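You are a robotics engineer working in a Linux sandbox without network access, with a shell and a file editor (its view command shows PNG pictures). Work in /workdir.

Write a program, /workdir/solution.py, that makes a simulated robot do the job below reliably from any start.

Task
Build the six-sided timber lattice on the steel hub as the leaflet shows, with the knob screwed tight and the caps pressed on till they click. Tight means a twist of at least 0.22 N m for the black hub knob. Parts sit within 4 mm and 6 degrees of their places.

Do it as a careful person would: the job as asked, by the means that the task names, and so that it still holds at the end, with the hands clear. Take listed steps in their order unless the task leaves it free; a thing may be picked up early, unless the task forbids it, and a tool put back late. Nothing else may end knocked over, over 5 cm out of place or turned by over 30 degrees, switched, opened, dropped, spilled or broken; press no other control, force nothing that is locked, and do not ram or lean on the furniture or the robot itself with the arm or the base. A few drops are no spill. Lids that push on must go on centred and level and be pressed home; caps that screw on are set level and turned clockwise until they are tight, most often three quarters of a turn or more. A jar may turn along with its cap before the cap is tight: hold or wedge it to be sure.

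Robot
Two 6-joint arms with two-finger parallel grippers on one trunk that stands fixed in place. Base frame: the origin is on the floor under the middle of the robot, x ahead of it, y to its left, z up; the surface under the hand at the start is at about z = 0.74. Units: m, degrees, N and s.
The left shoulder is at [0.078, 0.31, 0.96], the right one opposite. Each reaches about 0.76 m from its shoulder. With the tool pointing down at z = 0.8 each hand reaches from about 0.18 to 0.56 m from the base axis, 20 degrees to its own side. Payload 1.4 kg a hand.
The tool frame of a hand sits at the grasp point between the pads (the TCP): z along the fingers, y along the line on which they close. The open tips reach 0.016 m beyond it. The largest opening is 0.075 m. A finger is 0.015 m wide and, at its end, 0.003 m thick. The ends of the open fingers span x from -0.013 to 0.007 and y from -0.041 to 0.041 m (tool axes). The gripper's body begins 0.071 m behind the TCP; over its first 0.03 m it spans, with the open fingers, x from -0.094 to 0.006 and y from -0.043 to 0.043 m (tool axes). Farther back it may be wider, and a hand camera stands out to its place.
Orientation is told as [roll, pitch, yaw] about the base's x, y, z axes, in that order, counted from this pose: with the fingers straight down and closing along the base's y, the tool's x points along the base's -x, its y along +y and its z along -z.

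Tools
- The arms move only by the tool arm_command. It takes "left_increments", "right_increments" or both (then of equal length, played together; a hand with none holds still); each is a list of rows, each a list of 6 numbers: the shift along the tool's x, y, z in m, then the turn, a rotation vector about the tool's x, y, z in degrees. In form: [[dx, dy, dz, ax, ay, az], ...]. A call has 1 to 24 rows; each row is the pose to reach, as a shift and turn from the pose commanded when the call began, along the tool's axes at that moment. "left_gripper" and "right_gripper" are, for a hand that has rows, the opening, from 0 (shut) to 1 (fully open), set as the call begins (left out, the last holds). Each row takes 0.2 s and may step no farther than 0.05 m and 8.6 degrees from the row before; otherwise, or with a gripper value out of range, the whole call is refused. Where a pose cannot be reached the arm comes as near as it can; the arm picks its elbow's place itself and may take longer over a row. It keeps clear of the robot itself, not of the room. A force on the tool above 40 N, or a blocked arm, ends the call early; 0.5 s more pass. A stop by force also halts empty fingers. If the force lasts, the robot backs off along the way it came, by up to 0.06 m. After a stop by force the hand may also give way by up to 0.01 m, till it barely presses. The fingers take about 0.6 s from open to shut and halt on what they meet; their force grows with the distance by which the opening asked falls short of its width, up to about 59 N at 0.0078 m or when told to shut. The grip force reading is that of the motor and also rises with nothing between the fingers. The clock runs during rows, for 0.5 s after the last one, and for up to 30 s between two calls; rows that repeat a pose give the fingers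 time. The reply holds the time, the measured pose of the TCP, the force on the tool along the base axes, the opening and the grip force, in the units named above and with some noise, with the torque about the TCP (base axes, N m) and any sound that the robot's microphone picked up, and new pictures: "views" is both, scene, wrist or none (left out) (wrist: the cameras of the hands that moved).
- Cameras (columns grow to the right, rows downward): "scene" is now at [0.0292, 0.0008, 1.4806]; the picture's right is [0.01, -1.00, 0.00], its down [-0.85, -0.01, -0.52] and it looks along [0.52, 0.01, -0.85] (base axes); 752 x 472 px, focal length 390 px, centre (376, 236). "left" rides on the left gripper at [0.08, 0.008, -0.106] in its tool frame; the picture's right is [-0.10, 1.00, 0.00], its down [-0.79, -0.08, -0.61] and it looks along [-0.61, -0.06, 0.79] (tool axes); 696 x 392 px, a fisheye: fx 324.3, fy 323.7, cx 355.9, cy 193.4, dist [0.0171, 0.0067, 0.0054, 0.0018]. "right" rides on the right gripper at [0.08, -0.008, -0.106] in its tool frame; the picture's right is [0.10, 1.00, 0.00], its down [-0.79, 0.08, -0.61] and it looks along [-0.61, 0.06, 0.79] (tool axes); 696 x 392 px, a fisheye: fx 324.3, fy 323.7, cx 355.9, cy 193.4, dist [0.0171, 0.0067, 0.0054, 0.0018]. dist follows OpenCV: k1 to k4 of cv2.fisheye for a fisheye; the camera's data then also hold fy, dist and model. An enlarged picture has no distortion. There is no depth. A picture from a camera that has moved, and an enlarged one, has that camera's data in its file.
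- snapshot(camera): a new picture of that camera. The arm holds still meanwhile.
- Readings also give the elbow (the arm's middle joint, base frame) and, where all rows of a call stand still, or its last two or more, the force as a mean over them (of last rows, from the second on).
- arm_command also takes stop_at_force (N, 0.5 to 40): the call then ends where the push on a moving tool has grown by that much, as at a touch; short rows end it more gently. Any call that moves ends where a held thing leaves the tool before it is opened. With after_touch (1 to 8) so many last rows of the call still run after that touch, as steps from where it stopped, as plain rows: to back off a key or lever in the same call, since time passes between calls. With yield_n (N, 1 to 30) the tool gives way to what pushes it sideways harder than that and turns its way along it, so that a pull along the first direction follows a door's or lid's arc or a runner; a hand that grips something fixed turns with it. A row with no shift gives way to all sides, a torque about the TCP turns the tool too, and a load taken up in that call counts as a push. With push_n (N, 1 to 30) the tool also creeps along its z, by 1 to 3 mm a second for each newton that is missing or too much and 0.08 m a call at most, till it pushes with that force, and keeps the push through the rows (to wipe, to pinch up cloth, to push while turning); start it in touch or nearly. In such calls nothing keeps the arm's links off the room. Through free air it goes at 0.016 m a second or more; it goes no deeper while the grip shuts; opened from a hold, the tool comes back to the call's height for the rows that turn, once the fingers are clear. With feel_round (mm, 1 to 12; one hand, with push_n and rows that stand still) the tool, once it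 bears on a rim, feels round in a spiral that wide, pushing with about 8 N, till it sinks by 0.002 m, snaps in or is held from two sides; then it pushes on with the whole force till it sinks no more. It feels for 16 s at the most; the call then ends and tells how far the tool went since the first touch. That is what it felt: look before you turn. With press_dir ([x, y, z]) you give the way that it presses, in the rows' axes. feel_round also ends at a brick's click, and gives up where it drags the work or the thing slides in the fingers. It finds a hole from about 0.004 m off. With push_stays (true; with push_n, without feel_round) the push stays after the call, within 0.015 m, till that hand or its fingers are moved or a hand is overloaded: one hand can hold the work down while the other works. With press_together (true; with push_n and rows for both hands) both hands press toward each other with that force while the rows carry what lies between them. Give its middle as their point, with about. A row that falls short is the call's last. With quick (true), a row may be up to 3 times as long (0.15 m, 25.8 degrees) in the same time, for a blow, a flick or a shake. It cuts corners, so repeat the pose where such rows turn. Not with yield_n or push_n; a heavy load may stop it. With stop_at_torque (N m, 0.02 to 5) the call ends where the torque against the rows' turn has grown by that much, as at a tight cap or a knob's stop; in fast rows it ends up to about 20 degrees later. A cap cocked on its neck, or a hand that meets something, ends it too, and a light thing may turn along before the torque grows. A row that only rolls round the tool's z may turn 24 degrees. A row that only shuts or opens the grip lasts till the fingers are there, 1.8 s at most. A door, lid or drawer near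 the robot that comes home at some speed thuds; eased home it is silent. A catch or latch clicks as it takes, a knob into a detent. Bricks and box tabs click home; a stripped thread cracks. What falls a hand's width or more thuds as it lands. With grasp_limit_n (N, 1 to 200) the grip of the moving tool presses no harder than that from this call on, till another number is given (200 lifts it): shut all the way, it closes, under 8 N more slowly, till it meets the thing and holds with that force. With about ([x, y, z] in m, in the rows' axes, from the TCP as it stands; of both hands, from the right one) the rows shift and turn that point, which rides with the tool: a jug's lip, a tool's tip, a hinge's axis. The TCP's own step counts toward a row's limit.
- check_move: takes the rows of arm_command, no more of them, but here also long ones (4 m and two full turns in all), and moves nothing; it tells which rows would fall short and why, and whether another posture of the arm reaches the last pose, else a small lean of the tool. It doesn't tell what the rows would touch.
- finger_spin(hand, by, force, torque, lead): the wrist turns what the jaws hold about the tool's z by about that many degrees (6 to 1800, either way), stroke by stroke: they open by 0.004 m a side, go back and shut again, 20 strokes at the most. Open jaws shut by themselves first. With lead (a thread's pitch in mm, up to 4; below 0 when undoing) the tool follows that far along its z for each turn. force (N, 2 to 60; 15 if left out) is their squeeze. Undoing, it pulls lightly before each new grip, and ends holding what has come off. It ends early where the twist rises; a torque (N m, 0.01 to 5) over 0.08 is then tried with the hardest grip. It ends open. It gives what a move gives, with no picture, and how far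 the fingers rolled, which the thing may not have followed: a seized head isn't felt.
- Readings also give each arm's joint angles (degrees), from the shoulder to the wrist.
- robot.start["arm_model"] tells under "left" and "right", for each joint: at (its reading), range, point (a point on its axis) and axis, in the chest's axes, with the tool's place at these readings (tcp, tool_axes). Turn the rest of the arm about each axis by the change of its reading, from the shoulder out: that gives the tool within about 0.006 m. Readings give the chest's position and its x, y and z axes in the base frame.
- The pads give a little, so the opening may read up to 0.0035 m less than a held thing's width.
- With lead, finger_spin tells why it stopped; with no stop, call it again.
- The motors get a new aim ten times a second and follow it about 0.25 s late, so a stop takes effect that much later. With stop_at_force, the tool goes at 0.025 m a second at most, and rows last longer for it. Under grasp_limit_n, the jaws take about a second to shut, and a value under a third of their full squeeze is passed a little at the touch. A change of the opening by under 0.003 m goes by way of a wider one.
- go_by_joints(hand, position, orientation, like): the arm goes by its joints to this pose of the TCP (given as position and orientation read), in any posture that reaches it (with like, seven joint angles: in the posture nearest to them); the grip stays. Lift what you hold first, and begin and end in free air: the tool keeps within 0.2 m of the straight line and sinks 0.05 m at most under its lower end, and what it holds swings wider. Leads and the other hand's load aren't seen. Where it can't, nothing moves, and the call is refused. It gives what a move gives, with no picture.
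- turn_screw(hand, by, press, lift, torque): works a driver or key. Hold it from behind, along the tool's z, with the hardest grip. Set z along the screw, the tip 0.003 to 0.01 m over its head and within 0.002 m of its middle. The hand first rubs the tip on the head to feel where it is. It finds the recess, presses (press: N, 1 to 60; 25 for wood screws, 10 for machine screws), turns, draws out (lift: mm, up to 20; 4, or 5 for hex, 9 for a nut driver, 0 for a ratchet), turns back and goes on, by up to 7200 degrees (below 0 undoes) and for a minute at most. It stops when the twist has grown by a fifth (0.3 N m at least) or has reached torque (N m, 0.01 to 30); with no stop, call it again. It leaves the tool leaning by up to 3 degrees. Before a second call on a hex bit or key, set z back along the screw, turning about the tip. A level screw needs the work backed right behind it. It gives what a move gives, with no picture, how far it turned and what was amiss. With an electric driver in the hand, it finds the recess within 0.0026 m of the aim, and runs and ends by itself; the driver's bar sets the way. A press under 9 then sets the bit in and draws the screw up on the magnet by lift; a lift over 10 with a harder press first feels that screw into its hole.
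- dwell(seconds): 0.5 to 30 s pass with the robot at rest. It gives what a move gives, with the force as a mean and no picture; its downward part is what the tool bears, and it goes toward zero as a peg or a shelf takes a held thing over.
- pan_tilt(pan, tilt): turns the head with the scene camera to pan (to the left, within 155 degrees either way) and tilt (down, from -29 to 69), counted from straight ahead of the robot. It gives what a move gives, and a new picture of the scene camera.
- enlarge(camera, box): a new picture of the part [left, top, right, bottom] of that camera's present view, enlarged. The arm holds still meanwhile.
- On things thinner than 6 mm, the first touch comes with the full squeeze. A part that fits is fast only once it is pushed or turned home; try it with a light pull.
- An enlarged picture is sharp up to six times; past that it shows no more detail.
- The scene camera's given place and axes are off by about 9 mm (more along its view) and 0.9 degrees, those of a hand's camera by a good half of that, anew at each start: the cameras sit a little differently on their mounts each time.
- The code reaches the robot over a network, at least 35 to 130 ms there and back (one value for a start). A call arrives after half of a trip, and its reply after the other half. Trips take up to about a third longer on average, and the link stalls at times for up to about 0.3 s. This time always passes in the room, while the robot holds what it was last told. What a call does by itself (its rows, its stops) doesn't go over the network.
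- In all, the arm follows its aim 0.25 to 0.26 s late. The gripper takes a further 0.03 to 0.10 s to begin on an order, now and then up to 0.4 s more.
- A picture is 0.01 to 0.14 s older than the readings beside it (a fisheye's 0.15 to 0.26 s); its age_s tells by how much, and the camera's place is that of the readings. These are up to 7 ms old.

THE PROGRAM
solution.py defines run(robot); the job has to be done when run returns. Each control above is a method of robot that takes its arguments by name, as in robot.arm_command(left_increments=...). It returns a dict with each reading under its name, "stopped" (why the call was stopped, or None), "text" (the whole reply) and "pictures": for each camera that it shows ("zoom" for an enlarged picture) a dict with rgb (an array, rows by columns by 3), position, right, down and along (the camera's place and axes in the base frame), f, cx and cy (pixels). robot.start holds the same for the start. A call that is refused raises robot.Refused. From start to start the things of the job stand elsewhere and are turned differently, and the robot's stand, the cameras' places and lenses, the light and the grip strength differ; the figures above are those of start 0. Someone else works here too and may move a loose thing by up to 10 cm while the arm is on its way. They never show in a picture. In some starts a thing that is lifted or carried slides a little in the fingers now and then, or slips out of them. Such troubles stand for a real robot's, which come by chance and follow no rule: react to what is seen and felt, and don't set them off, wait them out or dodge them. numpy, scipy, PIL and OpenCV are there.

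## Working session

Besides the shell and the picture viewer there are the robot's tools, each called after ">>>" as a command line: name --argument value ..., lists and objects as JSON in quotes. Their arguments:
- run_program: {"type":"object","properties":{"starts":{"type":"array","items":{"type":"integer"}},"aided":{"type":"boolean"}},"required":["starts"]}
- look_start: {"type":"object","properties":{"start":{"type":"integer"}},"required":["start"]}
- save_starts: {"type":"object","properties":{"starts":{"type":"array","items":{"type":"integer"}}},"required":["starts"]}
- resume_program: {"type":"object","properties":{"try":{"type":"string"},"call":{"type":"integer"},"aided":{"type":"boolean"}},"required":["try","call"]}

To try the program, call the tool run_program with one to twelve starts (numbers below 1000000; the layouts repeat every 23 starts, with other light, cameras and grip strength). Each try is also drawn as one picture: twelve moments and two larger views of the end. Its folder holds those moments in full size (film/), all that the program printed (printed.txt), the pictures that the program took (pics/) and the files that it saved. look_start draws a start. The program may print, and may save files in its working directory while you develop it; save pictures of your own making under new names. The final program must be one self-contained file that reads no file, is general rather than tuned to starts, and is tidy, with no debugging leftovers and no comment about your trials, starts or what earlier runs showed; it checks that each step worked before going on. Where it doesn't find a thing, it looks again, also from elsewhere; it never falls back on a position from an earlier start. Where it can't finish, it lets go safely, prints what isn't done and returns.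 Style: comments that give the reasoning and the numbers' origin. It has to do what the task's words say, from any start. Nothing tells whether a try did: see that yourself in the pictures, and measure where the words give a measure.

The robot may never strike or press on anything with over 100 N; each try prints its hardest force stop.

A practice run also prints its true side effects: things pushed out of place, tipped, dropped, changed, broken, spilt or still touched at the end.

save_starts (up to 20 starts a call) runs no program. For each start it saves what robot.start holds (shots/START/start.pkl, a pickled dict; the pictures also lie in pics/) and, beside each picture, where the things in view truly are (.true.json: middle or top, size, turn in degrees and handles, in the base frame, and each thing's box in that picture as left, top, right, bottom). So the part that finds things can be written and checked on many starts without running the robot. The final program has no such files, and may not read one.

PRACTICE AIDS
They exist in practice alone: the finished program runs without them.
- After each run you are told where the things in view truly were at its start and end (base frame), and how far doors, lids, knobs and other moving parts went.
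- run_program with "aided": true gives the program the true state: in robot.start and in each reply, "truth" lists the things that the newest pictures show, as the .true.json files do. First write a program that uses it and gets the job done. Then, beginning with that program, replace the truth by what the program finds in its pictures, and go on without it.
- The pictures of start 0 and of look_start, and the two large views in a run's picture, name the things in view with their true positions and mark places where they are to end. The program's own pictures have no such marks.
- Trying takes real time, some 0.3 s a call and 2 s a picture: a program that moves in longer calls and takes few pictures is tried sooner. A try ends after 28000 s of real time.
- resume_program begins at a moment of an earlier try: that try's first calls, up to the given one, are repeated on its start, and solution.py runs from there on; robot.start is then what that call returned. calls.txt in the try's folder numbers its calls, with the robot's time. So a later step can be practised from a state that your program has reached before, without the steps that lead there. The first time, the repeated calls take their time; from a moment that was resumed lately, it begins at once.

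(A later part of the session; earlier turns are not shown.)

```bash
cd /workdir; cat src/a30*.py src/a40*.py
```

```text
# ----------------------------------------------------------------------------
# Pictures
# ----------------------------------------------------------------------------

class Picture:
    """A picture with its lens; the pose is the one that the robot reports."""

    def __init__(self, data):
        self.height, self.width = data["rgb"].shape[:2]
        self.focal = np.array([data["f"], data.get("fy", data["f"])])
        self.dist = np.array(data["dist"]) if data.get("model") == "fisheye" else None
        # The centre is told from the picture's corner, and pixels are indexed by their middles.
        self.centre = np.array([data["cx"], data["cy"]]) - 0.5
        u, _, vt = np.linalg.svd(np.c_[data["right"], data["down"], data["along"]])
        self.pose = pose(u @ vt, data["position"])
        self.colour = cv2.GaussianBlur(data["rgb"].astype(np.float32), (0, 0), 0.8)
        # Ratios of the channels hardly change with shade, and a colour cast only shifts them.
        red, green, blue = cv2.split(np.log(self.colour + 6))
        self.hues = np.dstack([red - blue, green - (red + blue) / 2, (red + green + blue) / 3])
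        self.tones = {}

    def bend(self, angle):
        return angle * (1 + sum(k * angle ** (2 * i + 2) for i, k in enumerate(self.dist)))

    def project(self, points):
        """Pixels of points given in the camera's frame."""
        if self.dist is None:
            plane = points[..., :2] / np.maximum(points[..., 2:], 1e-3)
        else:
            off = np.maximum(norm(points[..., :2])[..., None], 1e-9)
            plane = points[..., :2] / off * self.bend(np.arctan2(off, points[..., 2:]))
        return plane * self.focal + self.centre

    def ground(self, camera, pixels, height=TABLE):
        """Where these pixels' rays meet a level plane (very far off, if they don't)."""
        plane = (np.asarray(pixels, float) - self.centre) / self.focal
        depth = np.ones_like(plane[..., :1])
        if self.dist is not None:
            bent = np.maximum(norm(plane)[..., None], 1e-9)
            angle = bent.copy()
            for _ in range(8):
                angle -= 0.9 * (self.bend(angle) - bent)
            plane, depth = plane / bent * np.sin(angle), np.cos(angle)
        rays = np.concatenate([plane, depth], -1) @ camera[:3, :3].T
        return camera[:3, 3] + rays * (height - camera[2, 3]) / np.minimum(rays[..., 2:], -1e-3)

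    def inside(self, pixels, margin=3):
        good = ((pixels >= margin) & (pixels < np.array([self.width, self.height]) - margin)).all(-1)
        if self.dist is not None:   # the fisheye's corners may be black from 1.1 focal lengths
            good &= norm((pixels - self.centre) / self.focal) < 1.06
        return good

    def sample(self, image, pixels):
        """The image at a 2-dimensional array of pixels."""
        pixels = np.asarray(pixels, np.float32)
        return np.concatenate([cv2.remap(image, rows, None, cv2.INTER_LINEAR, borderMode=cv2.BORDER_REPLICATE)
                               for rows in np.array_split(pixels, 1 + len(pixels) // 30000)])

    def bench_hues(self, camera, known):
        """The bench's colour: that of the bluest of what lies at its height in front of the robot."""
        hues = self.hues[2::5, 2::5].reshape(-1, 3)
        if known is None:
            rows, columns = grid(np.arange(2, self.height, 5), np.arange(2, self.width, 5))
            x, y, _ = self.ground(camera, np.c_[columns, rows]).T
            hues = hues[(x > 0.3) & (x < 0.8) & (abs(y) < 0.36)]
            return np.median(hues[hues[:, 0] < np.percentile(hues[:, 0], 10) + 0.1], axis=0)
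        alike = (abs(hues[:, :2] - known[:2]) < (0.08, 0.05)).all(1)
        return np.r_[known[:2], np.median(hues[alike, 2])] if alike.mean() > 0.03 else known

    def classify(self, bench):
        """Maps, 0 to 1, of where each kind's colour is. Against the blue bench, the first hue
        is 0.2 for all that is grey or black, 0.7 to 0.8 for wood and 1.4 for the caps; the
        second is 0.07 for the laths, -0.05 for the spokes and 0.15 for the green bench next door."""
        warm, green, light = cv2.split((self.hues - bench).astype(np.float32))
        orange = ramp(warm, 0.92, 1.2)
        wood = ramp(warm, 0.3, 0.55) * (1 - orange)
        pale = wood * ramp(green, -0.02, 0.04)
        grey = ramp(warm, 0.06, 0.15) * ramp(warm, 0.42, 0.28)
        black = grey * ramp(light, -0.1, -0.45)
        self.tones = {"bench": ramp(warm, 0.12, 0.07) * ramp(green, 0.09, 0.05), "hub": grey, "knob": black,
                      "finger": grey * ramp(light, 0.1, -0.2), "spoke": wood - pale, "lath": pale, "cap": orange}

    def tone(self, kind, blur):
        key = kind.name, round(blur * 2)
        if key not in self.tones:
            self.tones[key] = cv2.GaussianBlur(self.tones[kind.name], (0, 0), max(key[1] / 2, 0.5))
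        return self.tones[key]


class Outline:
    """The visible edge points of one thing in one picture."""

    def __init__(self, picture, camera, kind, place, others=(), limit=300):
        self.picture, self.kind = picture, kind
        to_camera = inverse(camera) @ place
        eye = inverse(to_camera)[:3, 3]
        point, tangent, outward, weight, good = kind.shape.edges(eye)
        index = np.flatnonzero(good)
        index = index[~kind.shape.hides(eye, point[index], -0.3 * MM)]
        whole = len(index)
        seen = apply(to_camera, point)
        index = index[(seen[index, 2] > 0.02) & picture.inside(picture.project(seen[index]))]
        for other, where in others if len(index) else ():
            to_other = inverse(where) @ place
            index = index[~other.hides(apply(to_other, eye), apply(to_other, point[index]), 0.7 * MM)]
        self.share = len(index) / max(whole, 1)
        pixel = picture.project(seen[index])
        along = picture.project(apply(to_camera, point[index] + MM * tangent[index])) - pixel
        scale = picture.focal[0] * MM / norm(seen[index])
        # An edge that points at the camera has no direction in the picture, and samples
        # that lie within 2.5 pixels of each other tell the same.
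        keep = np.flatnonzero(norm(along) > 0.25 * scale)
        keep = keep[np.sort(np.unique(np.round(pixel[keep] / 2.5) @ (1, 4096), return_index=True)[1])]
        if len(keep) > limit:
            keep = keep[np.linspace(0, len(keep) - 1, limit).astype(int)]
        self.point, self.weight, self.pixel = point[index[keep]], weight[index[keep]], pixel[keep]
        self.fine = kind.shape.fine[index[keep]]
        self.scale = picture.focal[0] * MM / norm(apply(to_camera, kind.shape.middle))   # pixels a mm
        normal = unit(along[keep]) @ np.array([[0.0, 1.0], [-1.0, 0.0]])
        out = picture.project(apply(to_camera, self.point + MM * outward[index[keep]])) - self.pixel
        out = (out * normal).sum(1)
        self.normal = normal * np.where(out < 0, -1, 1)[:, None]
        self.rim = np.abs(out) > 1e-6
        self.follow(camera, place)

    def __len__(self):
        return len(self.point)

    def follow(self, camera, place):
        """Project the points anew, with their pixels' change for a twist of the thing."""
        points = apply(place, self.point)
        seen = apply(inverse(camera), points)
        self.pixel = self.picture.project(seen)
        moved = self.picture.project(seen[:, None] + 1e-5 * camera[:3, :3])
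        rate = np.swapaxes(moved - self.pixel[:, None], 1, 2) / 1e-5
        self.flow = np.concatenate([rate, np.cross(points[:, None], rate)], 2)
        self.across = (self.flow * self.normal[..., None]).sum(1)

    def contrast(self, reach):
        """Across each point, -reach to reach pixels: how steep the picture is, and how much
        (0 to 1) that looks like this edge."""
        steps = np.arange(-reach - 2, reach + 3)
        along = self.normal @ np.array([[0.0, 1.0], [-1.0, 0.0]])
        line = self.pixel[:, None] + steps[:, None] * self.normal[:, None]
        colour = sum(self.picture.sample(self.picture.colour, line + k * along[:, None]) for k in (-1.2, 0, 1.2)) / 3
        grey, warmth = colour.mean(2), colour[..., 0] - colour[..., 2]
        steep = np.hypot(grey[:, 3:-1] - grey[:, 1:-3], 0.7 * (warmth[:, 3:-1] - warmth[:, 1:-3]))
        # At the rim the thing's colour ends; a shadow's edge or a neighbour's doesn't do that.
        tone = self.picture.sample(self.picture.tone(self.kind, 0.5), line)
        ends = np.where(self.rim[:, None], np.clip(0.7 + 2 * (tone[:, :-4] - tone[:, 4:]), 0.1, 2.5), 1)
        strength = ends * steep / (0.08 * grey[:, 2:-2] + 2.5)
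        return steep, strength / (1 + strength)

    def match(self, reach):
        """Find for each point the edge that it most likely is, to a fraction of a pixel."""
        steep, likeness = self.contrast(reach + 1)
        before, here, after = steep[:, :-2], steep[:, 1:-1], steep[:, 2:]
        steps = np.arange(-reach, reach + 1)
        likeness = likeness[:, 1:-1] * ((here >= before) & (here > after))
        best = (likeness * np.exp(-0.8 * (steps / reach) ** 2)).argmax(1)
        pick = np.arange(len(self)), best
        curve = np.minimum(before[pick] - 2 * here[pick] + after[pick], -1e-6)
        offset = steps[best] + np.clip(0.5 * (before[pick] - after[pick]) / curve, -0.5, 0.5)
        self.target = self.pixel + offset[:, None] * self.normal
        self.trust = ramp(likeness[pick], 0.2, 0.6)

    def misfit(self):
        return ((self.pixel - self.target) * self.normal).sum(1)

    def evidence(self, tolerance):
        """Normal equations for a twist of the thing; far-off points are taken for strays."""
        misfit = self.misfit()
        weight = self.weight * self.trust / (1 + (misfit / tolerance) ** 2) ** 2
        # A point is good to half a pixel, but more than some 100 only repeat each other's errors.
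        weight *= 4 / (1 + weight.sum() / 100)
        # Blur and shade shift the whole rim in or out, by some 0.4 pixels: solve for that, too.
        rates = np.c_[self.across, self.rim]
        H, g = rates.T @ (rates * weight[:, None]), rates.T @ (weight * misfit)
        H[6, 6] += 1 / 0.4 ** 2
        return H[:6, :6] - np.outer(H[:6, 6], H[6, :6]) / H[6, 6], g[:6] - H[:6, 6] * g[6] / H[6, 6]

    def judge(self, place):
        """Quality is the share of the points that lie on edges. Those that tell the place along
        the thing and those that tell it across count apart: a bar's long sides alone prove little.
        Detail counts the points on pins and holes that do, which tell a thing's ends apart."""
        hit = ramp(self.trust, 0, 0.5) * ramp(np.abs(self.misfit()) / max(1, 0.35 * self.scale), 1.6, 0.8)
        tells = self.weight[:, None] * (self.across[:, :3] @ place[:3, :2]) ** 2
        # Where one way is hardly seen, it is judged by all of the points.
        tells += 0.02 * tells.sum(1, keepdims=True)
        self.quality = (hit @ tells / tells.sum(0)).min()
        self.detail = (hit[self.fine].sum() + 2) / (self.fine.sum() + 4)


# ----------------------------------------------------------------------------
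# What is known: one Kalman filter over the parts' poses and the errors of arms and cameras
# ----------------------------------------------------------------------------

FREE = 1e3   # a standard deviation that says nothing


class Belief:
    def __init__(self):
        self.x, self.P = np.zeros(0), np.zeros((0, 0))

    def add(self, sigma):
        """Make room for more unknowns, and tell their indices."""
        old, new = len(self.x), len(sigma)
        self.x, self.P = np.pad(self.x, (0, new)), np.pad(self.P, (0, new))
        index = np.arange(old, old + new)
        self.P[index, index] = np.square(sigma)
        return index

    def fade(self, index, sigma, kept):
        """Let these unknowns drift back toward a fresh draw of that spread."""
        self.x[index] *= kept
        self.P[index] *= kept
        self.P[:, index] *= kept
        self.P[index, index] += (1 - kept ** 2) * np.square(sigma)

    def solve(self, J, H, g, x):
        """The state and covariance after evidence H, g (normal equations) on J x, taken at x."""
        PJ = self.P @ J.T
        gain = np.linalg.solve((np.eye(len(H)) + H @ J @ PJ).T, PJ.T).T
        P = self.P - gain @ H @ PJ.T
        return self.x + gain @ (H @ J @ (x - self.x) - g), (P + P.T) / 2


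class Frame:
    """A pose that is uncertain relative to its parent: None (the room), an arm or another frame."""

    def __init__(self, belief, anchor, parent=None, sigma=(0,) * 6):
        self.belief, self.anchor, self.parent = belief, anchor, parent
        self.index = belief.add(sigma)

    def locate(self, x):
        """The pose for this state, and its twist for a change of the state."""
        T, J = locate(self.parent, x)
        T, J = T @ self.anchor @ stepped(x[self.index]), J.copy()
        J[:, self.index] += twist(T)
        return T, J

    @property
    def pose(self):
        return self.locate(self.belief.x)[0]

    @property
    def local(self):
        return self.anchor @ stepped(self.belief.x[self.index])

    def put(self, local, parent, sigma=(0,) * 6):
        """Forget all that was known of this pose."""
        self.anchor, self.parent = local, parent
        self.belief.fade(self.index, 0.0, 0.0)
        self.loosen(sigma, level=True)

    def loosen(self, sigma, level=False):
        """It may have moved by about that much: along its own axes, or with level, the base's."""
        self.anchor = self.local
        self.belief.x[self.index] = 0
        axes = np.kron(np.eye(2), self.pose[:3, :3].T) if level else np.eye(6)
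        self.belief.P[np.ix_(self.index, self.index)] += axes @ np.diag(np.square(sigma)) @ axes.T

    def hand_over(self, parent):
        """Ride on another parent from now on, from the same place and with the same doubts."""
        belief = self.belief
        (T, J), (base, base_J) = self.locate(belief.x), locate(parent, belief.x)
        change = np.eye(len(belief.x))
        change[self.index] = np.linalg.solve(twist(T), J - base_J)
        belief.P = change @ belief.P @ change.T
        belief.x[self.index] = 0
        self.anchor, self.parent = inverse(base) @ T, parent

    def assume(self, local, sigma):
        """Take it as known, to sigma along local's axes, that the pose on the parent is local."""
        belief = self.belief
        J = np.zeros((6, len(belief.x)))
        J[:, self.index] = np.eye(6)
        H = np.diag(1 / np.square(sigma))
        belief.x, belief.P = belief.solve(J, H, H @ step_of(inverse(local) @ self.local), belief.x)


def locate(frame, x):
    return (np.eye(4), np.zeros((6, len(x)))) if frame is None else frame.locate(x)


class Part(Frame):
    def __init__(self, belief, kind):
        super().__init__(belief, np.eye(4))
        self.kind = kind
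        self.known = False   # whether it has been found
        self.seat = None     # its place in the lattice, once it sits there


def climb(score, size, rounds, random):
    """Maximise score over a standard normal of that size, by sampling ever closer round the best."""
    mean, root = np.zeros(size), np.eye(size)
    for level in rounds:
        tries = mean + random.standard_normal((min(400 * size, 3000), size)) @ root.T
        best = tries[np.argsort(0.004 * np.square(tries).sum(1) - score(tries, level))[:15 + 3 * size]]
        mean = best[:8].mean(0)
        root = np.linalg.cholesky(np.atleast_2d(np.cov(best.T)) * 1.5 + 1e-8 * np.eye(size))
    return mean


class Sight:
    """A picture in which things are fitted; what fits goes into the belief."""

    GOOD = 0.5   # true fits have 0.6 to 0.95 of their points on edges, false ones under 0.4

    def __init__(self, picture, camera, things, screens=()):
        self.picture, self.camera, self.belief = picture, camera, camera.belief
        self.things = things       # all that may be in view
        self.screens = screens     # (shape, frame, offset) of what only hides things
        self.random = np.random.default_rng(0)

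    def outlines(self, things, x):
        camera = self.camera.locate(x)[0]
        places = {thing: thing.locate(x)[0] for thing in {*self.things, *things}}
        screens = [(shape, locate(frame, x)[0] @ offset) for shape, frame, offset in self.screens]
        return {thing: Outline(self.picture, camera, thing.kind, places[thing], screens +
                               [(other.kind.shape, places[other]) for other in self.things if other is not thing])
                for thing in things}

    def visible(self, things):
        """The outlines of those things of which enough should show for a fit."""
        camera = inverse(self.camera.pose)
        ahead = [thing for thing in things if (camera @ thing.pose)[2, 3] > 0]
        return {thing: o for thing, o in self.outlines(ahead, self.belief.x).items() if len(o) >= 20 and o.share > 0.2}

    def follow(self, outlines, x):
        """Bring the outlines up to this state; tell each thing's twist against the camera."""
        camera, camera_J = self.camera.locate(x)
        rates = []
        for thing, outline in outlines.items():
            place, J = thing.locate(x)
            outline.follow(camera, place)
            rates.append(J - camera_J)
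        return rates

    def doubts(self, flow, root):
        """The main ways (columns) in which the state may be off so that it shows in the pixels."""
        _, sizes, ways = np.linalg.svd(flow @ root / np.sqrt(len(flow)), full_matrices=False)
        return root @ ways[:min(9, (sizes > 0.35).sum())].T, norm(sizes)

    def search(self, outlines):
        """A state under which the outlines lie within a pixel or two of where they belong."""
        values, vectors = np.linalg.eigh(self.belief.P)
        root, x = vectors * np.sqrt(np.maximum(values, 0)), self.belief.x
        for coarse in (True, True, False):
            rates = self.follow(outlines, x)
            ways, doubt = self.doubts(np.vstack([o.across @ J for o, J in zip(outlines.values(), rates)]), root)
            if coarse and doubt > 4:
                x = x + ways @ self.by_colour(outlines, [J @ ways for J in rates], doubt)
                root = root * max(0.2, 3 / doubt)
            elif not coarse and ways.size:
                x = x + ways @ self.by_edges(outlines, [J @ ways for J in rates], doubt)
        return x

    def by_colour(self, outlines, rates, doubt):
        """Slide the rims until each thing's colour is inside of them and not outside."""
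        rims = []
        for outline, rate in zip(outlines.values(), rates):
            rim = np.flatnonzero(outline.rim)
            rim = rim[::1 + len(rim) * len(outlines) // 200]
            if len(rim):
                rims.append((outline, rim, (outline.flow[rim] @ rate).reshape(-1, rate.shape[1]).T))

        def score(tries, reach):
            total = np.zeros(len(tries))
            for outline, rim, flow in rims:
                width = min(reach, 8 * outline.scale)   # no part is thinner than 16 mm, as seen
                pixels = outline.pixel[rim] + (tries @ flow).reshape(len(tries), -1, 2)
                tone, step = self.picture.tone(outline.kind, reach * 0.6), width * outline.normal[rim]
                total += (self.picture.sample(tone, pixels - step) - self.picture.sample(tone, pixels + step)).mean(1)
            return total / max(len(rims), 1)

        return climb(score, rates[0].shape[1], np.geomspace(np.clip(doubt / 2.5, 2.5, 12), 2, 5), self.random)

    def by_edges(self, outlines, rates, doubt):
        """Slide the outlines until most of their points lie on edges."""
        reach = int(np.clip(3.5 * doubt, 4, 16))
        every = 1 + sum(map(len, outlines.values())) // 400
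        likeness = np.vstack([outline.contrast(reach)[1] for outline in outlines.values()])[::every]
        across = np.vstack([o.across @ rate for o, rate in zip(outlines.values(), rates)])[::every]
        weight = np.concatenate([outline.weight for outline in outlines.values()])[::every]
        likeness = np.pad(likeness, ((0, 0), (1, 1)), constant_values=0.1)

        def score(tries, blur):
            columns = np.clip(np.rint(tries @ across.T).astype(int) + reach + 1, 0, 2 * reach + 2)
            smooth = ndimage.gaussian_filter1d(likeness, blur, axis=1, mode="nearest")
            return smooth[np.arange(len(weight)), columns] @ weight / weight.sum()

        return climb(score, across.shape[1], (1.2, 0.8, 0.4), self.random)

    def refine(self, outlines, x, reaches):
        """Pull the outlines onto their edges; tell the state and its covariance."""
        for reach in reaches:
            for step in range(2):
                rates = self.follow(outlines, x)
                H, g = np.zeros((6 * len(rates),) * 2), np.zeros(6 * len(rates))
                for k, (thing, outline) in enumerate(outlines.items()):
                    if step == 0:
                        outline.match(round(reach * max(1, outline.scale / 3)))
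                    own_H, own_g = outline.evidence(reach / 2 * max(1, outline.scale / 3))
                    # Lens and model are good to 0.15 % of the distance and 0.2 degrees, no more.
                    place = thing.locate(x)[0]
                    distance = norm(place[:3, 3] - self.camera.locate(x)[0][:3, 3])
                    floor = twist(place) * spread(1.5 * distance, 0.2)
                    damping = np.linalg.inv(np.eye(6) + own_H @ floor @ floor.T)
                    rows = slice(6 * k, 6 * k + 6)
                    H[rows, rows], g[rows] = damping @ own_H, damping @ own_g
                x, P = self.belief.solve(np.vstack(rates), H, g, x)
        self.follow(outlines, x)
        return x, P

    def trial(self, things):
        """Fit these together, and tell the state, its covariance and the outlines that fit."""
        outlines = {thing: o for thing, o in self.outlines(things, self.belief.x).items() if len(o) >= 10}
        if not outlines:
            return self.belief.x, self.belief.P, {}
        x = self.search(outlines)
        outlines = {thing: o for thing, o in self.outlines(things, x).items() if len(o) >= 10}
        for reaches in ((3, 2.5, 2), (2,), (2,)):
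            if not outlines:
                break
            x, P = self.refine(outlines, x, reaches)
            for thing, outline in outlines.items():
                outline.judge(thing.locate(x)[0])
            good = {thing: outline for thing, outline in outlines.items() if outline.quality >= self.GOOD}
            if len(good) == len(outlines):
                return x, P, good
            outlines = good
        return self.belief.x, self.belief.P, {}

    def fit(self, things, least=1):
        """Fit these together; if at least so many fit, believe it and tell which."""
        x, P, good = self.trial(things)
        if len(good) < least:
            return {}
        self.belief.x, self.belief.P = x, P
        return good

    def track(self, things, frame, sigmas, least=1, level=True):
        """Fit these, granting that frame has moved by the first of sigmas that makes them fit."""
        for sigma in sigmas:
            frame.loosen(np.zeros(6))
            before = self.belief.P.copy()
            frame.loosen(sigma, level)
            good = self.fit(things, least)
            if good:
                return good
            self.belief.P = before
        return {}

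    def adopt(self, part, place, angle):
        """Forget where a part was, and take it to lie on the bench where this picture shows it."""
        part.put(place, None, sliding(100, angle))
        belief = self.belief
        camera, camera_J = self.camera.locate(belief.x)
        J = np.linalg.solve(twist(shift(*place[:3, 3])), part.locate(belief.x)[1] - camera_J)[:3]
        ray = unit(place[:3, 3] - camera[:3, 3])
        # Colour alone places a thing to some 3 mm across the line of sight.
        belief.x, belief.P = belief.solve(J, (np.eye(3) - np.outer(ray, ray)) / (3 * MM) ** 2, np.zeros(3), belief.x)

    def identify(self, part, place):
        """Fit a part that was spotted there, each way round that it may lie; tell if one fits."""
        belief, fits = self.belief, []
        before = belief.x, belief.P
        for way in part.kind.ways:
            belief.x, belief.P = before[0].copy(), before[1].copy()
            self.adopt(part, place @ way, 5 if part.kind.period else 0)
            x, P, good = self.trial([part])
            if good:
                fits.append((good[part].quality + good[part].detail, x, P, part.anchor))
        belief.x, belief.P = before
        if fits:
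            _, belief.x, belief.P, part.anchor = max(fits, key=lambda fit: fit[0])
        part.known = bool(fits)
        return part.known

    def spot(self, kind, allowed, count):
        """Up to count places on the bench where the kind's colour fills its shape and ends round it."""
        picture, camera = self.picture, self.camera.pose
        tone = picture.tone(kind, 0.5).copy()

        def erase(shape, place):
            for corners in shape.corners:
                seen = apply(inverse(camera) @ place, corners)
                if seen[:, 2].min() > 0.01:
                    rim = cv2.convexHull(np.rint(picture.project(seen)).astype(np.int32))
                    cv2.fillConvexPoly(tone, rim, 0)
                    cv2.polylines(tone, [rim], True, 0, 2)

        def score(places):
            pixels = picture.project(apply(inverse(camera) @ flat(*places.T, TABLE), np.vstack([kind.core, kind.hem])))
            tones = picture.sample(tone, pixels) * picture.inside(pixels, 0)
            return tones[:, :len(kind.core)].mean(1) - tones[:, len(kind.core):].mean(1)

        for thing in self.things:
            erase(thing.kind.shape, thing.pose)
        seeds = picture.ground(camera, np.argwhere(tone > 0.5)[:, ::-1], TABLE + kind.core[:, 2].mean())[:, :2]
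        seeds = np.unique(np.rint(seeds[allowed(seeds)] / (5 * MM)), axis=0) * 5 * MM
        yaws = np.arange(0, np.pi, 7.5 * DEG) if kind.period >= np.pi else np.zeros(1)
        places, found = np.c_[np.repeat(seeds, len(yaws), 0), np.tile(yaws, len(seeds))], []
        while len(found) < count and len(places):
            scores = score(places)
            best, steps = places[scores.argmax()], np.array([3 * MM, 3 * MM, 4 * DEG * (len(yaws) > 1)])
            if scores.max() < 0.35:
                break
            tries = best + self.random.standard_normal((400, 3)) * steps
            found.append(flat(*tries[np.argsort(-score(tries))[:20]].mean(0), TABLE))
            erase(kind.shape, found[-1])
            places = places[(scores > 0.15) & (norm(places[:, :2] - best[:2]) > 15 * MM)]
        return found


def sliding(distance, angle):
    """The spread (mm, degrees) of something that stays flat on what it lies on."""
    return spread(np.array([distance, distance, 0]), np.array([0, 0, angle]))
```

```bash
cd /workdir; cat src/a50*.py src/a60*.py src/a70*.py
```

```text
# ----------------------------------------------------------------------------
# The arms' kinematics
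# ----------------------------------------------------------------------------

class Linkage:
    """One arm as robot.start["arm_model"] describes it, in the base frame."""

    def __init__(self, start, hand):
        model = start["arm_model"][hand]
        chest = pose(np.array(start["chest axes"]).T, start["chest position"])
        self.used = [i for i, (low, high) in enumerate(model["range"]) if high > low]
        self.zero = np.radians(model["at"])[self.used]
        self.low, self.high = np.radians(model["range"])[self.used].T
        self.points = apply(chest, model["point"])[self.used]
        self.axes = unit(np.array(model["axis"])[self.used] @ chest[:3, :3].T)
        u, _, vt = np.linalg.svd(np.array(model["tool_axes"]).T)
        self.tool = chest @ pose(u @ vt, model["tcp"])
        # Stretched straight up, the arm shows the lengths that the closed solution needs.
        self.upright = np.array([0, 0, 0, 0, 90 * DEG, 0])
        tool, jacobian, points = self.forward(self.upright)
        self.signs = np.sign((jacobian[3:].T * [UP, Y, Y, Y, X, UP]).sum(1))
        self.base = np.r_[points[0, :2], points[1, 2]]
        self.shoulder = points[1, 0] - points[0, 0]
        self.upper, self.fore = np.diff(points[1:4, [2, 0]], axis=0) @ (1, 1j)
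        wrist = np.r_[points[5, :2], points[4, 2]]
        self.neck = wrist[2] - points[3, 2]
        self.wrist = apply(inverse(tool), wrist)

    def forward(self, joints):
        """The tool's pose, its Jacobian (shift and turn per joint), and the joints' places."""
        T, points, axes = np.eye(4), [], []
        for point, axis, angle in zip(self.points, self.axes, joints - self.zero):
            points.append(T[:3, :3] @ point + T[:3, 3])
            axes.append(T[:3, :3] @ axis)
            rotation = turn(axis * angle)
            T = T @ pose(rotation, point - rotation @ point)
        T = T @ self.tool
        points, axes = np.array(points), np.array(axes)
        return T, np.vstack([np.cross(axes, T[:3, 3] - points).T, axes.T]), points

    def solve(self, tools, errors=np.zeros(6)):
        """Joint readings, elbow up, for a stack of poses, and each one's room (in radians) to the
        nearest joint limit or to the stretched elbow; below 0 the pose is out of reach."""
        x, y, z = (apply(tools, [self.wrist])[:, 0] - self.base).T
        azimuth = np.arctan2(y, x)
        axes = (spin(-azimuth) @ tools)[:, :3, :3]
        pitch = np.arctan2(axes[:, 0, 2], axes[:, 2, 2]) % (2 * np.pi)
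        # In the arm's plane, places are complex numbers: up is real, outward imaginary.
        reach = z + 1j * (np.hypot(x, y) - self.shoulder) - self.neck * np.exp(1j * pitch)
        upper, fore = abs(self.upper), abs(self.fore)
        cosine = (abs(reach) ** 2 - upper ** 2 - fore ** 2) / (2 * upper * fore)
        bend = np.arccos(np.clip(cosine, -1, 1))
        shoulder = wrap(np.angle(reach / (upper + fore * np.exp(1j * bend)) / self.upper))
        elbow = bend - np.angle(self.fore / self.upper)
        joints = self.upright - errors + self.signs * np.c_[
            azimuth, shoulder, elbow, pitch - shoulder - elbow,
            -np.arcsin(np.clip(axes[:, 1, 2], -1, 1)), np.arctan2(axes[:, 1, 0], axes[:, 1, 1])]
        room = np.minimum(joints - self.low, self.high - joints).min(1)
        # The arm is called stretched at a bend of 8 degrees, 1 mm short of its full length.
        bend = np.where(cosine > 1, 1 - cosine, bend) - max(self.signs[2] * errors[2], 0)
        return joints, np.minimum(room, bend - 8 * DEG)

    def angles(self, tool):
        return self.solve(tool[None])[0][0]

    def weight(self, joints, load):
        """The torques that the arm's own weight (a guess from its looks) and a load in kg put on the joints."""
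        tool, jacobian, points = self.forward(joints)
        masses = np.array([1.3, 1.0, 0.4, 0.4, 0.7, load])
        places = np.array([(points[1] + points[2]) / 2, (points[2] + points[3]) / 2, points[3], points[5],
                           apply(tool, (-0.04, 0, -0.1)), tool[:3, 3]])
        levers = np.cross(places[None] - points[:, None], -9.81 * UP) * jacobian[3:].T[:, None]
        return (levers.sum(2) * (np.arange(6)[:, None] <= (1, 2, 3, 4, 5, 5))) @ masses


class Hand:
    """Where a hand truly is. The readings come from the motors; the truth differs by joint offsets,
    gear ratios, bending under weight, the place of the arm's foot, and a small rest that is the
    same for postures that are near each other. The filter learns all that from the pictures."""

    REST = spread(0.7, 0.1)
    TYPICAL = np.array([0, 30, 85, 50, 90, 0]) * DEG

    def __init__(self, belief, start, name):
        self.belief, self.name = belief, name
        self.side = 1 if name == "left" else -1
        self.linkage = Linkage(start, name)
        self.offsets = belief.add(np.array([1, 1.2, 1.2, 3, 3, 3]) * DEG)
        self.ratios = belief.add(np.full(6, 0.008))
        self.bending = belief.add(np.array([0, 0.2, 0.25, 0.7, 0.7, 0]) * DEG)   # for each N m
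        self.foot = belief.add(spread(12, 0.7))
        self.rest = belief.add(self.REST)
        self.load, self.joints = 0.0, None
        self.fingers = [Frame(belief, np.eye(4), self) for _ in FINGERS]
        for finger, kind in zip(self.fingers, FINGERS):
            finger.kind = kind
        self.read(start)
        self.camera = Frame(belief, inverse(self.reading) @ Picture(start["pictures"][name]).pose, self, spread(4, 0.4))
        self.bench = None   # the bench's colour in this hand's camera

    def read(self, reply):
        joints = np.radians(reply[self.name + "_joint angles"])[self.linkage.used]
        if self.joints is not None:
            self.belief.fade(self.rest, self.REST, np.exp(-norm(joints - self.joints) / 0.6))
        self.joints = joints
        rotation = Rotation.from_euler("xyz", reply[self.name + "_orientation"], degrees=True).as_matrix()
        self.reading = pose(rotation @ FINGERS_DOWN, reply[self.name + "_position"])
        self.opening = reply[self.name + "_opening"]
        self.force = np.array(reply.get(self.name + "_mean force", reply[self.name + "_wrist_force"]))
        self.torque = np.array(reply[self.name + "_torque"])
        for finger, way in zip(self.fingers, (-0.5, 0.5)):
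            finger.anchor = shift(y=way * self.opening)
        self.located = None

    def model(self, joints, reading, x):
        """The true pose that goes with a reading, and its twist for a change of the state."""
        linkage = self.linkage
        sweep, torques = joints - self.TYPICAL, linkage.weight(joints, self.load)
        T, jacobian, _ = linkage.forward(joints + x[self.offsets] + x[self.ratios] * sweep + x[self.bending] * torques)
        jacobian[:3] += np.cross(T[:3, 3], jacobian[3:].T).T
        foot = shift(*linkage.base)
        T = foot @ stepped(x[self.foot]) @ inverse(foot) @ T @ inverse(linkage.forward(joints)[0]) @ reading
        J = np.zeros((6, len(x)))
        J[:, self.offsets], J[:, self.ratios], J[:, self.bending] = jacobian, jacobian * sweep, jacobian * torques
        J[:, self.foot], J[:, self.rest] = twist(foot), twist(T)
        return T @ stepped(x[self.rest]), J

    def locate(self, x):
        if self.located is None or not np.array_equal(x, self.located[0]):
            self.located = x.copy(), self.model(self.joints, self.reading, x)
        return self.located[1]

    @property
    def pose(self):
        return self.locate(self.belief.x)[0]

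    def reach(self, tools):
        """Linkage.solve for true poses, with the errors of a typical posture."""
        x, linkage = self.belief.x, self.linkage
        foot = shift(*linkage.base)
        errors = x[self.offsets] + x[self.bending] * linkage.weight(self.TYPICAL, self.load)
        return linkage.solve(foot @ inverse(stepped(x[self.foot])) @ inverse(foot) @ tools, errors)

    def reading_for(self, tool):
        """The reading at which the tool truly has this pose."""
        reading = tool
        for _ in range(3):
            joints = self.linkage.angles(reading)
            reading = reading @ inverse(self.model(joints, reading, self.belief.x)[0]) @ tool
        return reading


# ----------------------------------------------------------------------------
# The bench and the leaflet that stands on it
# ----------------------------------------------------------------------------

class Bench:
    """The bench's corners and the leaflet's foot. They are kept as pixels of the head's camera,
    so that they follow what is learnt about that camera later on."""

    CELL = 4 * MM

    def __init__(self, picture, camera):
        self.picture, self.camera = picture, camera
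        xs, ys = np.arange(0.05, 1.2, self.CELL), np.arange(-1, 1, self.CELL)
        cells = np.transpose(grid(xs, ys, [TABLE]))
        pixels = self.pixels(cells)
        blue, pale, dark = (picture.sample(picture.tones[name], pixels.reshape(len(xs), -1, 2)) > 0.5
                            for name in ("bench", "lath", "spoke"))
        # A row of parts may cut the blue in two, so their colours join it up.
        joined = ndimage.binary_closing(blue | pale | dark, np.ones((3, 3)))
        blue &= self.largest(joined & picture.inside(pixels).reshape(blue.shape), 7)
        corners = cv2.boxPoints(cv2.minAreaRect(cells[blue.ravel(), :2].astype(np.float32)))
        self.corner_pixels = self.pixels(np.c_[corners, np.full(4, TABLE)])
        # The leaflet is the only thing on the bench that is more than 12 cm across. It leans
        # back, so its nearest edge in the picture is its foot.
        sheet = self.largest(~blue & (self.inside(cells[:, :2]) > 0).reshape(blue.shape), 31)
        self.foot_pixels = None
        if sheet.any():
            columns = np.flatnonzero(sheet.any(0))
            x, y = xs[sheet.argmax(0)[columns]], ys[columns]
            near = x < np.median(x) + 0.03
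            for tolerance in (15 * MM, 8 * MM, 8 * MM):
                line = np.polyfit(y[near], x[near], 1)
                near = abs(np.polyval(line, y) - x) < tolerance
            ends = y[near][[0, -1]]
            self.foot_pixels = self.pixels(np.c_[np.polyval(line, ends), ends, np.full(2, TABLE)])

    @staticmethod
    def largest(mask, width):
        """The largest patch of the mask that is at least so many cells wide."""
        labels, _ = ndimage.label(cv2.morphologyEx(mask.astype(np.uint8), cv2.MORPH_OPEN, np.ones((width, width)),
                                                   borderValue=0))
        return labels == 1 + np.argmax(np.bincount(labels.ravel(), minlength=2)[1:])

    def eye(self):
        return self.picture.pose @ stepped(self.camera.belief.x[self.camera.index])

    def pixels(self, points):
        return self.picture.project(apply(inverse(self.eye()), points))

    def corners(self):
        return self.picture.ground(self.eye(), self.corner_pixels)[:, :2]

    def inside(self, points):
        """How far these points (x, y) are inside the bench's edges."""
        corners = self.corners()
        middles = (corners + np.roll(corners, 1, 0)) / 2
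        inward = unit(corners.mean(0) - middles)
        return (points @ inward.T - (middles * inward).sum(1)).min(-1)

    def behind_leaflet(self, points):
        """How far these points (x, y) are behind the leaflet's foot, and how far between its ends."""
        if self.foot_pixels is None:
            return np.full((2,) + points.shape[:-1], -1.0)
        ends = self.picture.ground(self.eye(), self.foot_pixels)[:, :2]
        along, offsets = unit(ends[1] - ends[0]), points - ends.mean(0)
        return offsets @ (along[1], -along[0]), norm(ends[1] - ends[0]) / 2 - abs(offsets @ along)

    def in_view(self, points):
        """Whether a part may be seen at these points: the leaflet's drawings of parts don't count."""
        depth, between_ends = self.behind_leaflet(points)
        eye = self.eye()[:2, 3]
        at_foot = points + (eye - points) * (np.maximum(depth, 0) / (depth - self.behind_leaflet(eye)[0]))[:, None]
        # Rising toward the camera, the sheet covers a wedge that widens a little faster than the rays do.
        covered = (depth > 0) & (np.maximum(between_ends, self.behind_leaflet(at_foot)[1]) > 0)
        return (self.inside(points) > 0) & ~covered

class Room:
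    """What a hand can bump into."""

    FAR = 30 * MM   # larger gaps aren't told apart

    def __init__(self, bench, things):
        self.bench = bench
        self.things = {thing: (thing.kind.shape, thing.pose) for thing in things}

    def furniture_gaps(self, points):
        x, y, z = points.T
        depth, between_ends = self.bench.behind_leaflet(points[:, :2])
        # The leaflet is 0.27 m high and leans back by 30 degrees or more; 8 mm are for its fit.
        leaflet = np.max([-between_ends, (z - TABLE) * np.sin(28 * DEG) - depth * np.cos(28 * DEG), z - TABLE - 0.27], 0)
        # The robot's own plate, as check_move shows it, and whatever stands beside the bench.
        plate = np.max([x - 0.165, abs(y) - 0.43, z - 0.92], 0)
        sides = self.bench.corners()[:, 1]
        beside = np.maximum(np.minimum(y - sides.min(), sides.max() - y) + 0.1, z - 0.92)
        return np.min([leaflet - 8 * MM, plate, beside], 0)

    def part_gaps(self, points, ignore=()):
        gaps = np.full(len(points), self.FAR)
        low = np.flatnonzero(points[:, 2] < TABLE + 0.11)
        for thing, (shape, place) in self.things.items():
            if thing not in ignore:
                near = low[norm(points[low] - apply(place, shape.middle)) < shape.radius + self.FAR]
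                gaps[near] = np.minimum(gaps[near], shape.gap(apply(inverse(place), points[near])))
        return gaps

    def hand_gaps(self, arm, tools, openings, ignore=()):
        """The least gap round the hand, for each of these poses."""
        points = apply(tools, HAND_POINTS[:, :3])
        points += (np.asarray(openings).reshape(-1, 1) * HAND_POINTS[:, 3])[..., None] * tools[:, None, :3, 1]
        listed = points.reshape(-1, 3)
        gaps = np.minimum(self.furniture_gaps(listed), self.part_gaps(listed, ignore)).reshape(len(tools), -1)
        # The fingertips are meant to come near the bench.
        gaps = np.minimum(gaps, points[..., 2] - TABLE + 10 * MM * (HAND_POINTS[:, 2] > -5 * MM))
        # A degree of error in the hand's turn shows more, the farther back a point lies.
        gaps -= 0.02 * norm(HAND_POINTS[:, :3] - FINGER_TIP * UP)
        # The forearm, 0.1 m thick, runs from the wrist toward the shoulder.
        wrist = apply(tools, [arm.linkage.wrist])
        forearm = wrist + np.array([0, 0.08, 0.16, 0.24])[:, None] * unit(arm.linkage.base - wrist) * (1, 1, 0)
        depth, between_ends = self.bench.behind_leaflet(forearm[..., :2])
        leaflet = np.maximum(-between_ends, (forearm[..., 2] - TABLE) / 2 - depth * np.cos(30 * DEG))
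        return np.minimum(gaps.min(1), leaflet.min(1) - 0.05)

    def load_gaps(self, kind, places, ignore=()):
        """The least gap round a part, apart from the bench under it, for each of these poses."""
        points = apply(places, kind.shape.points).reshape(-1, 3)
        return np.minimum(self.furniture_gaps(points), self.part_gaps(points, ignore)).reshape(len(places), -1).min(1)
```

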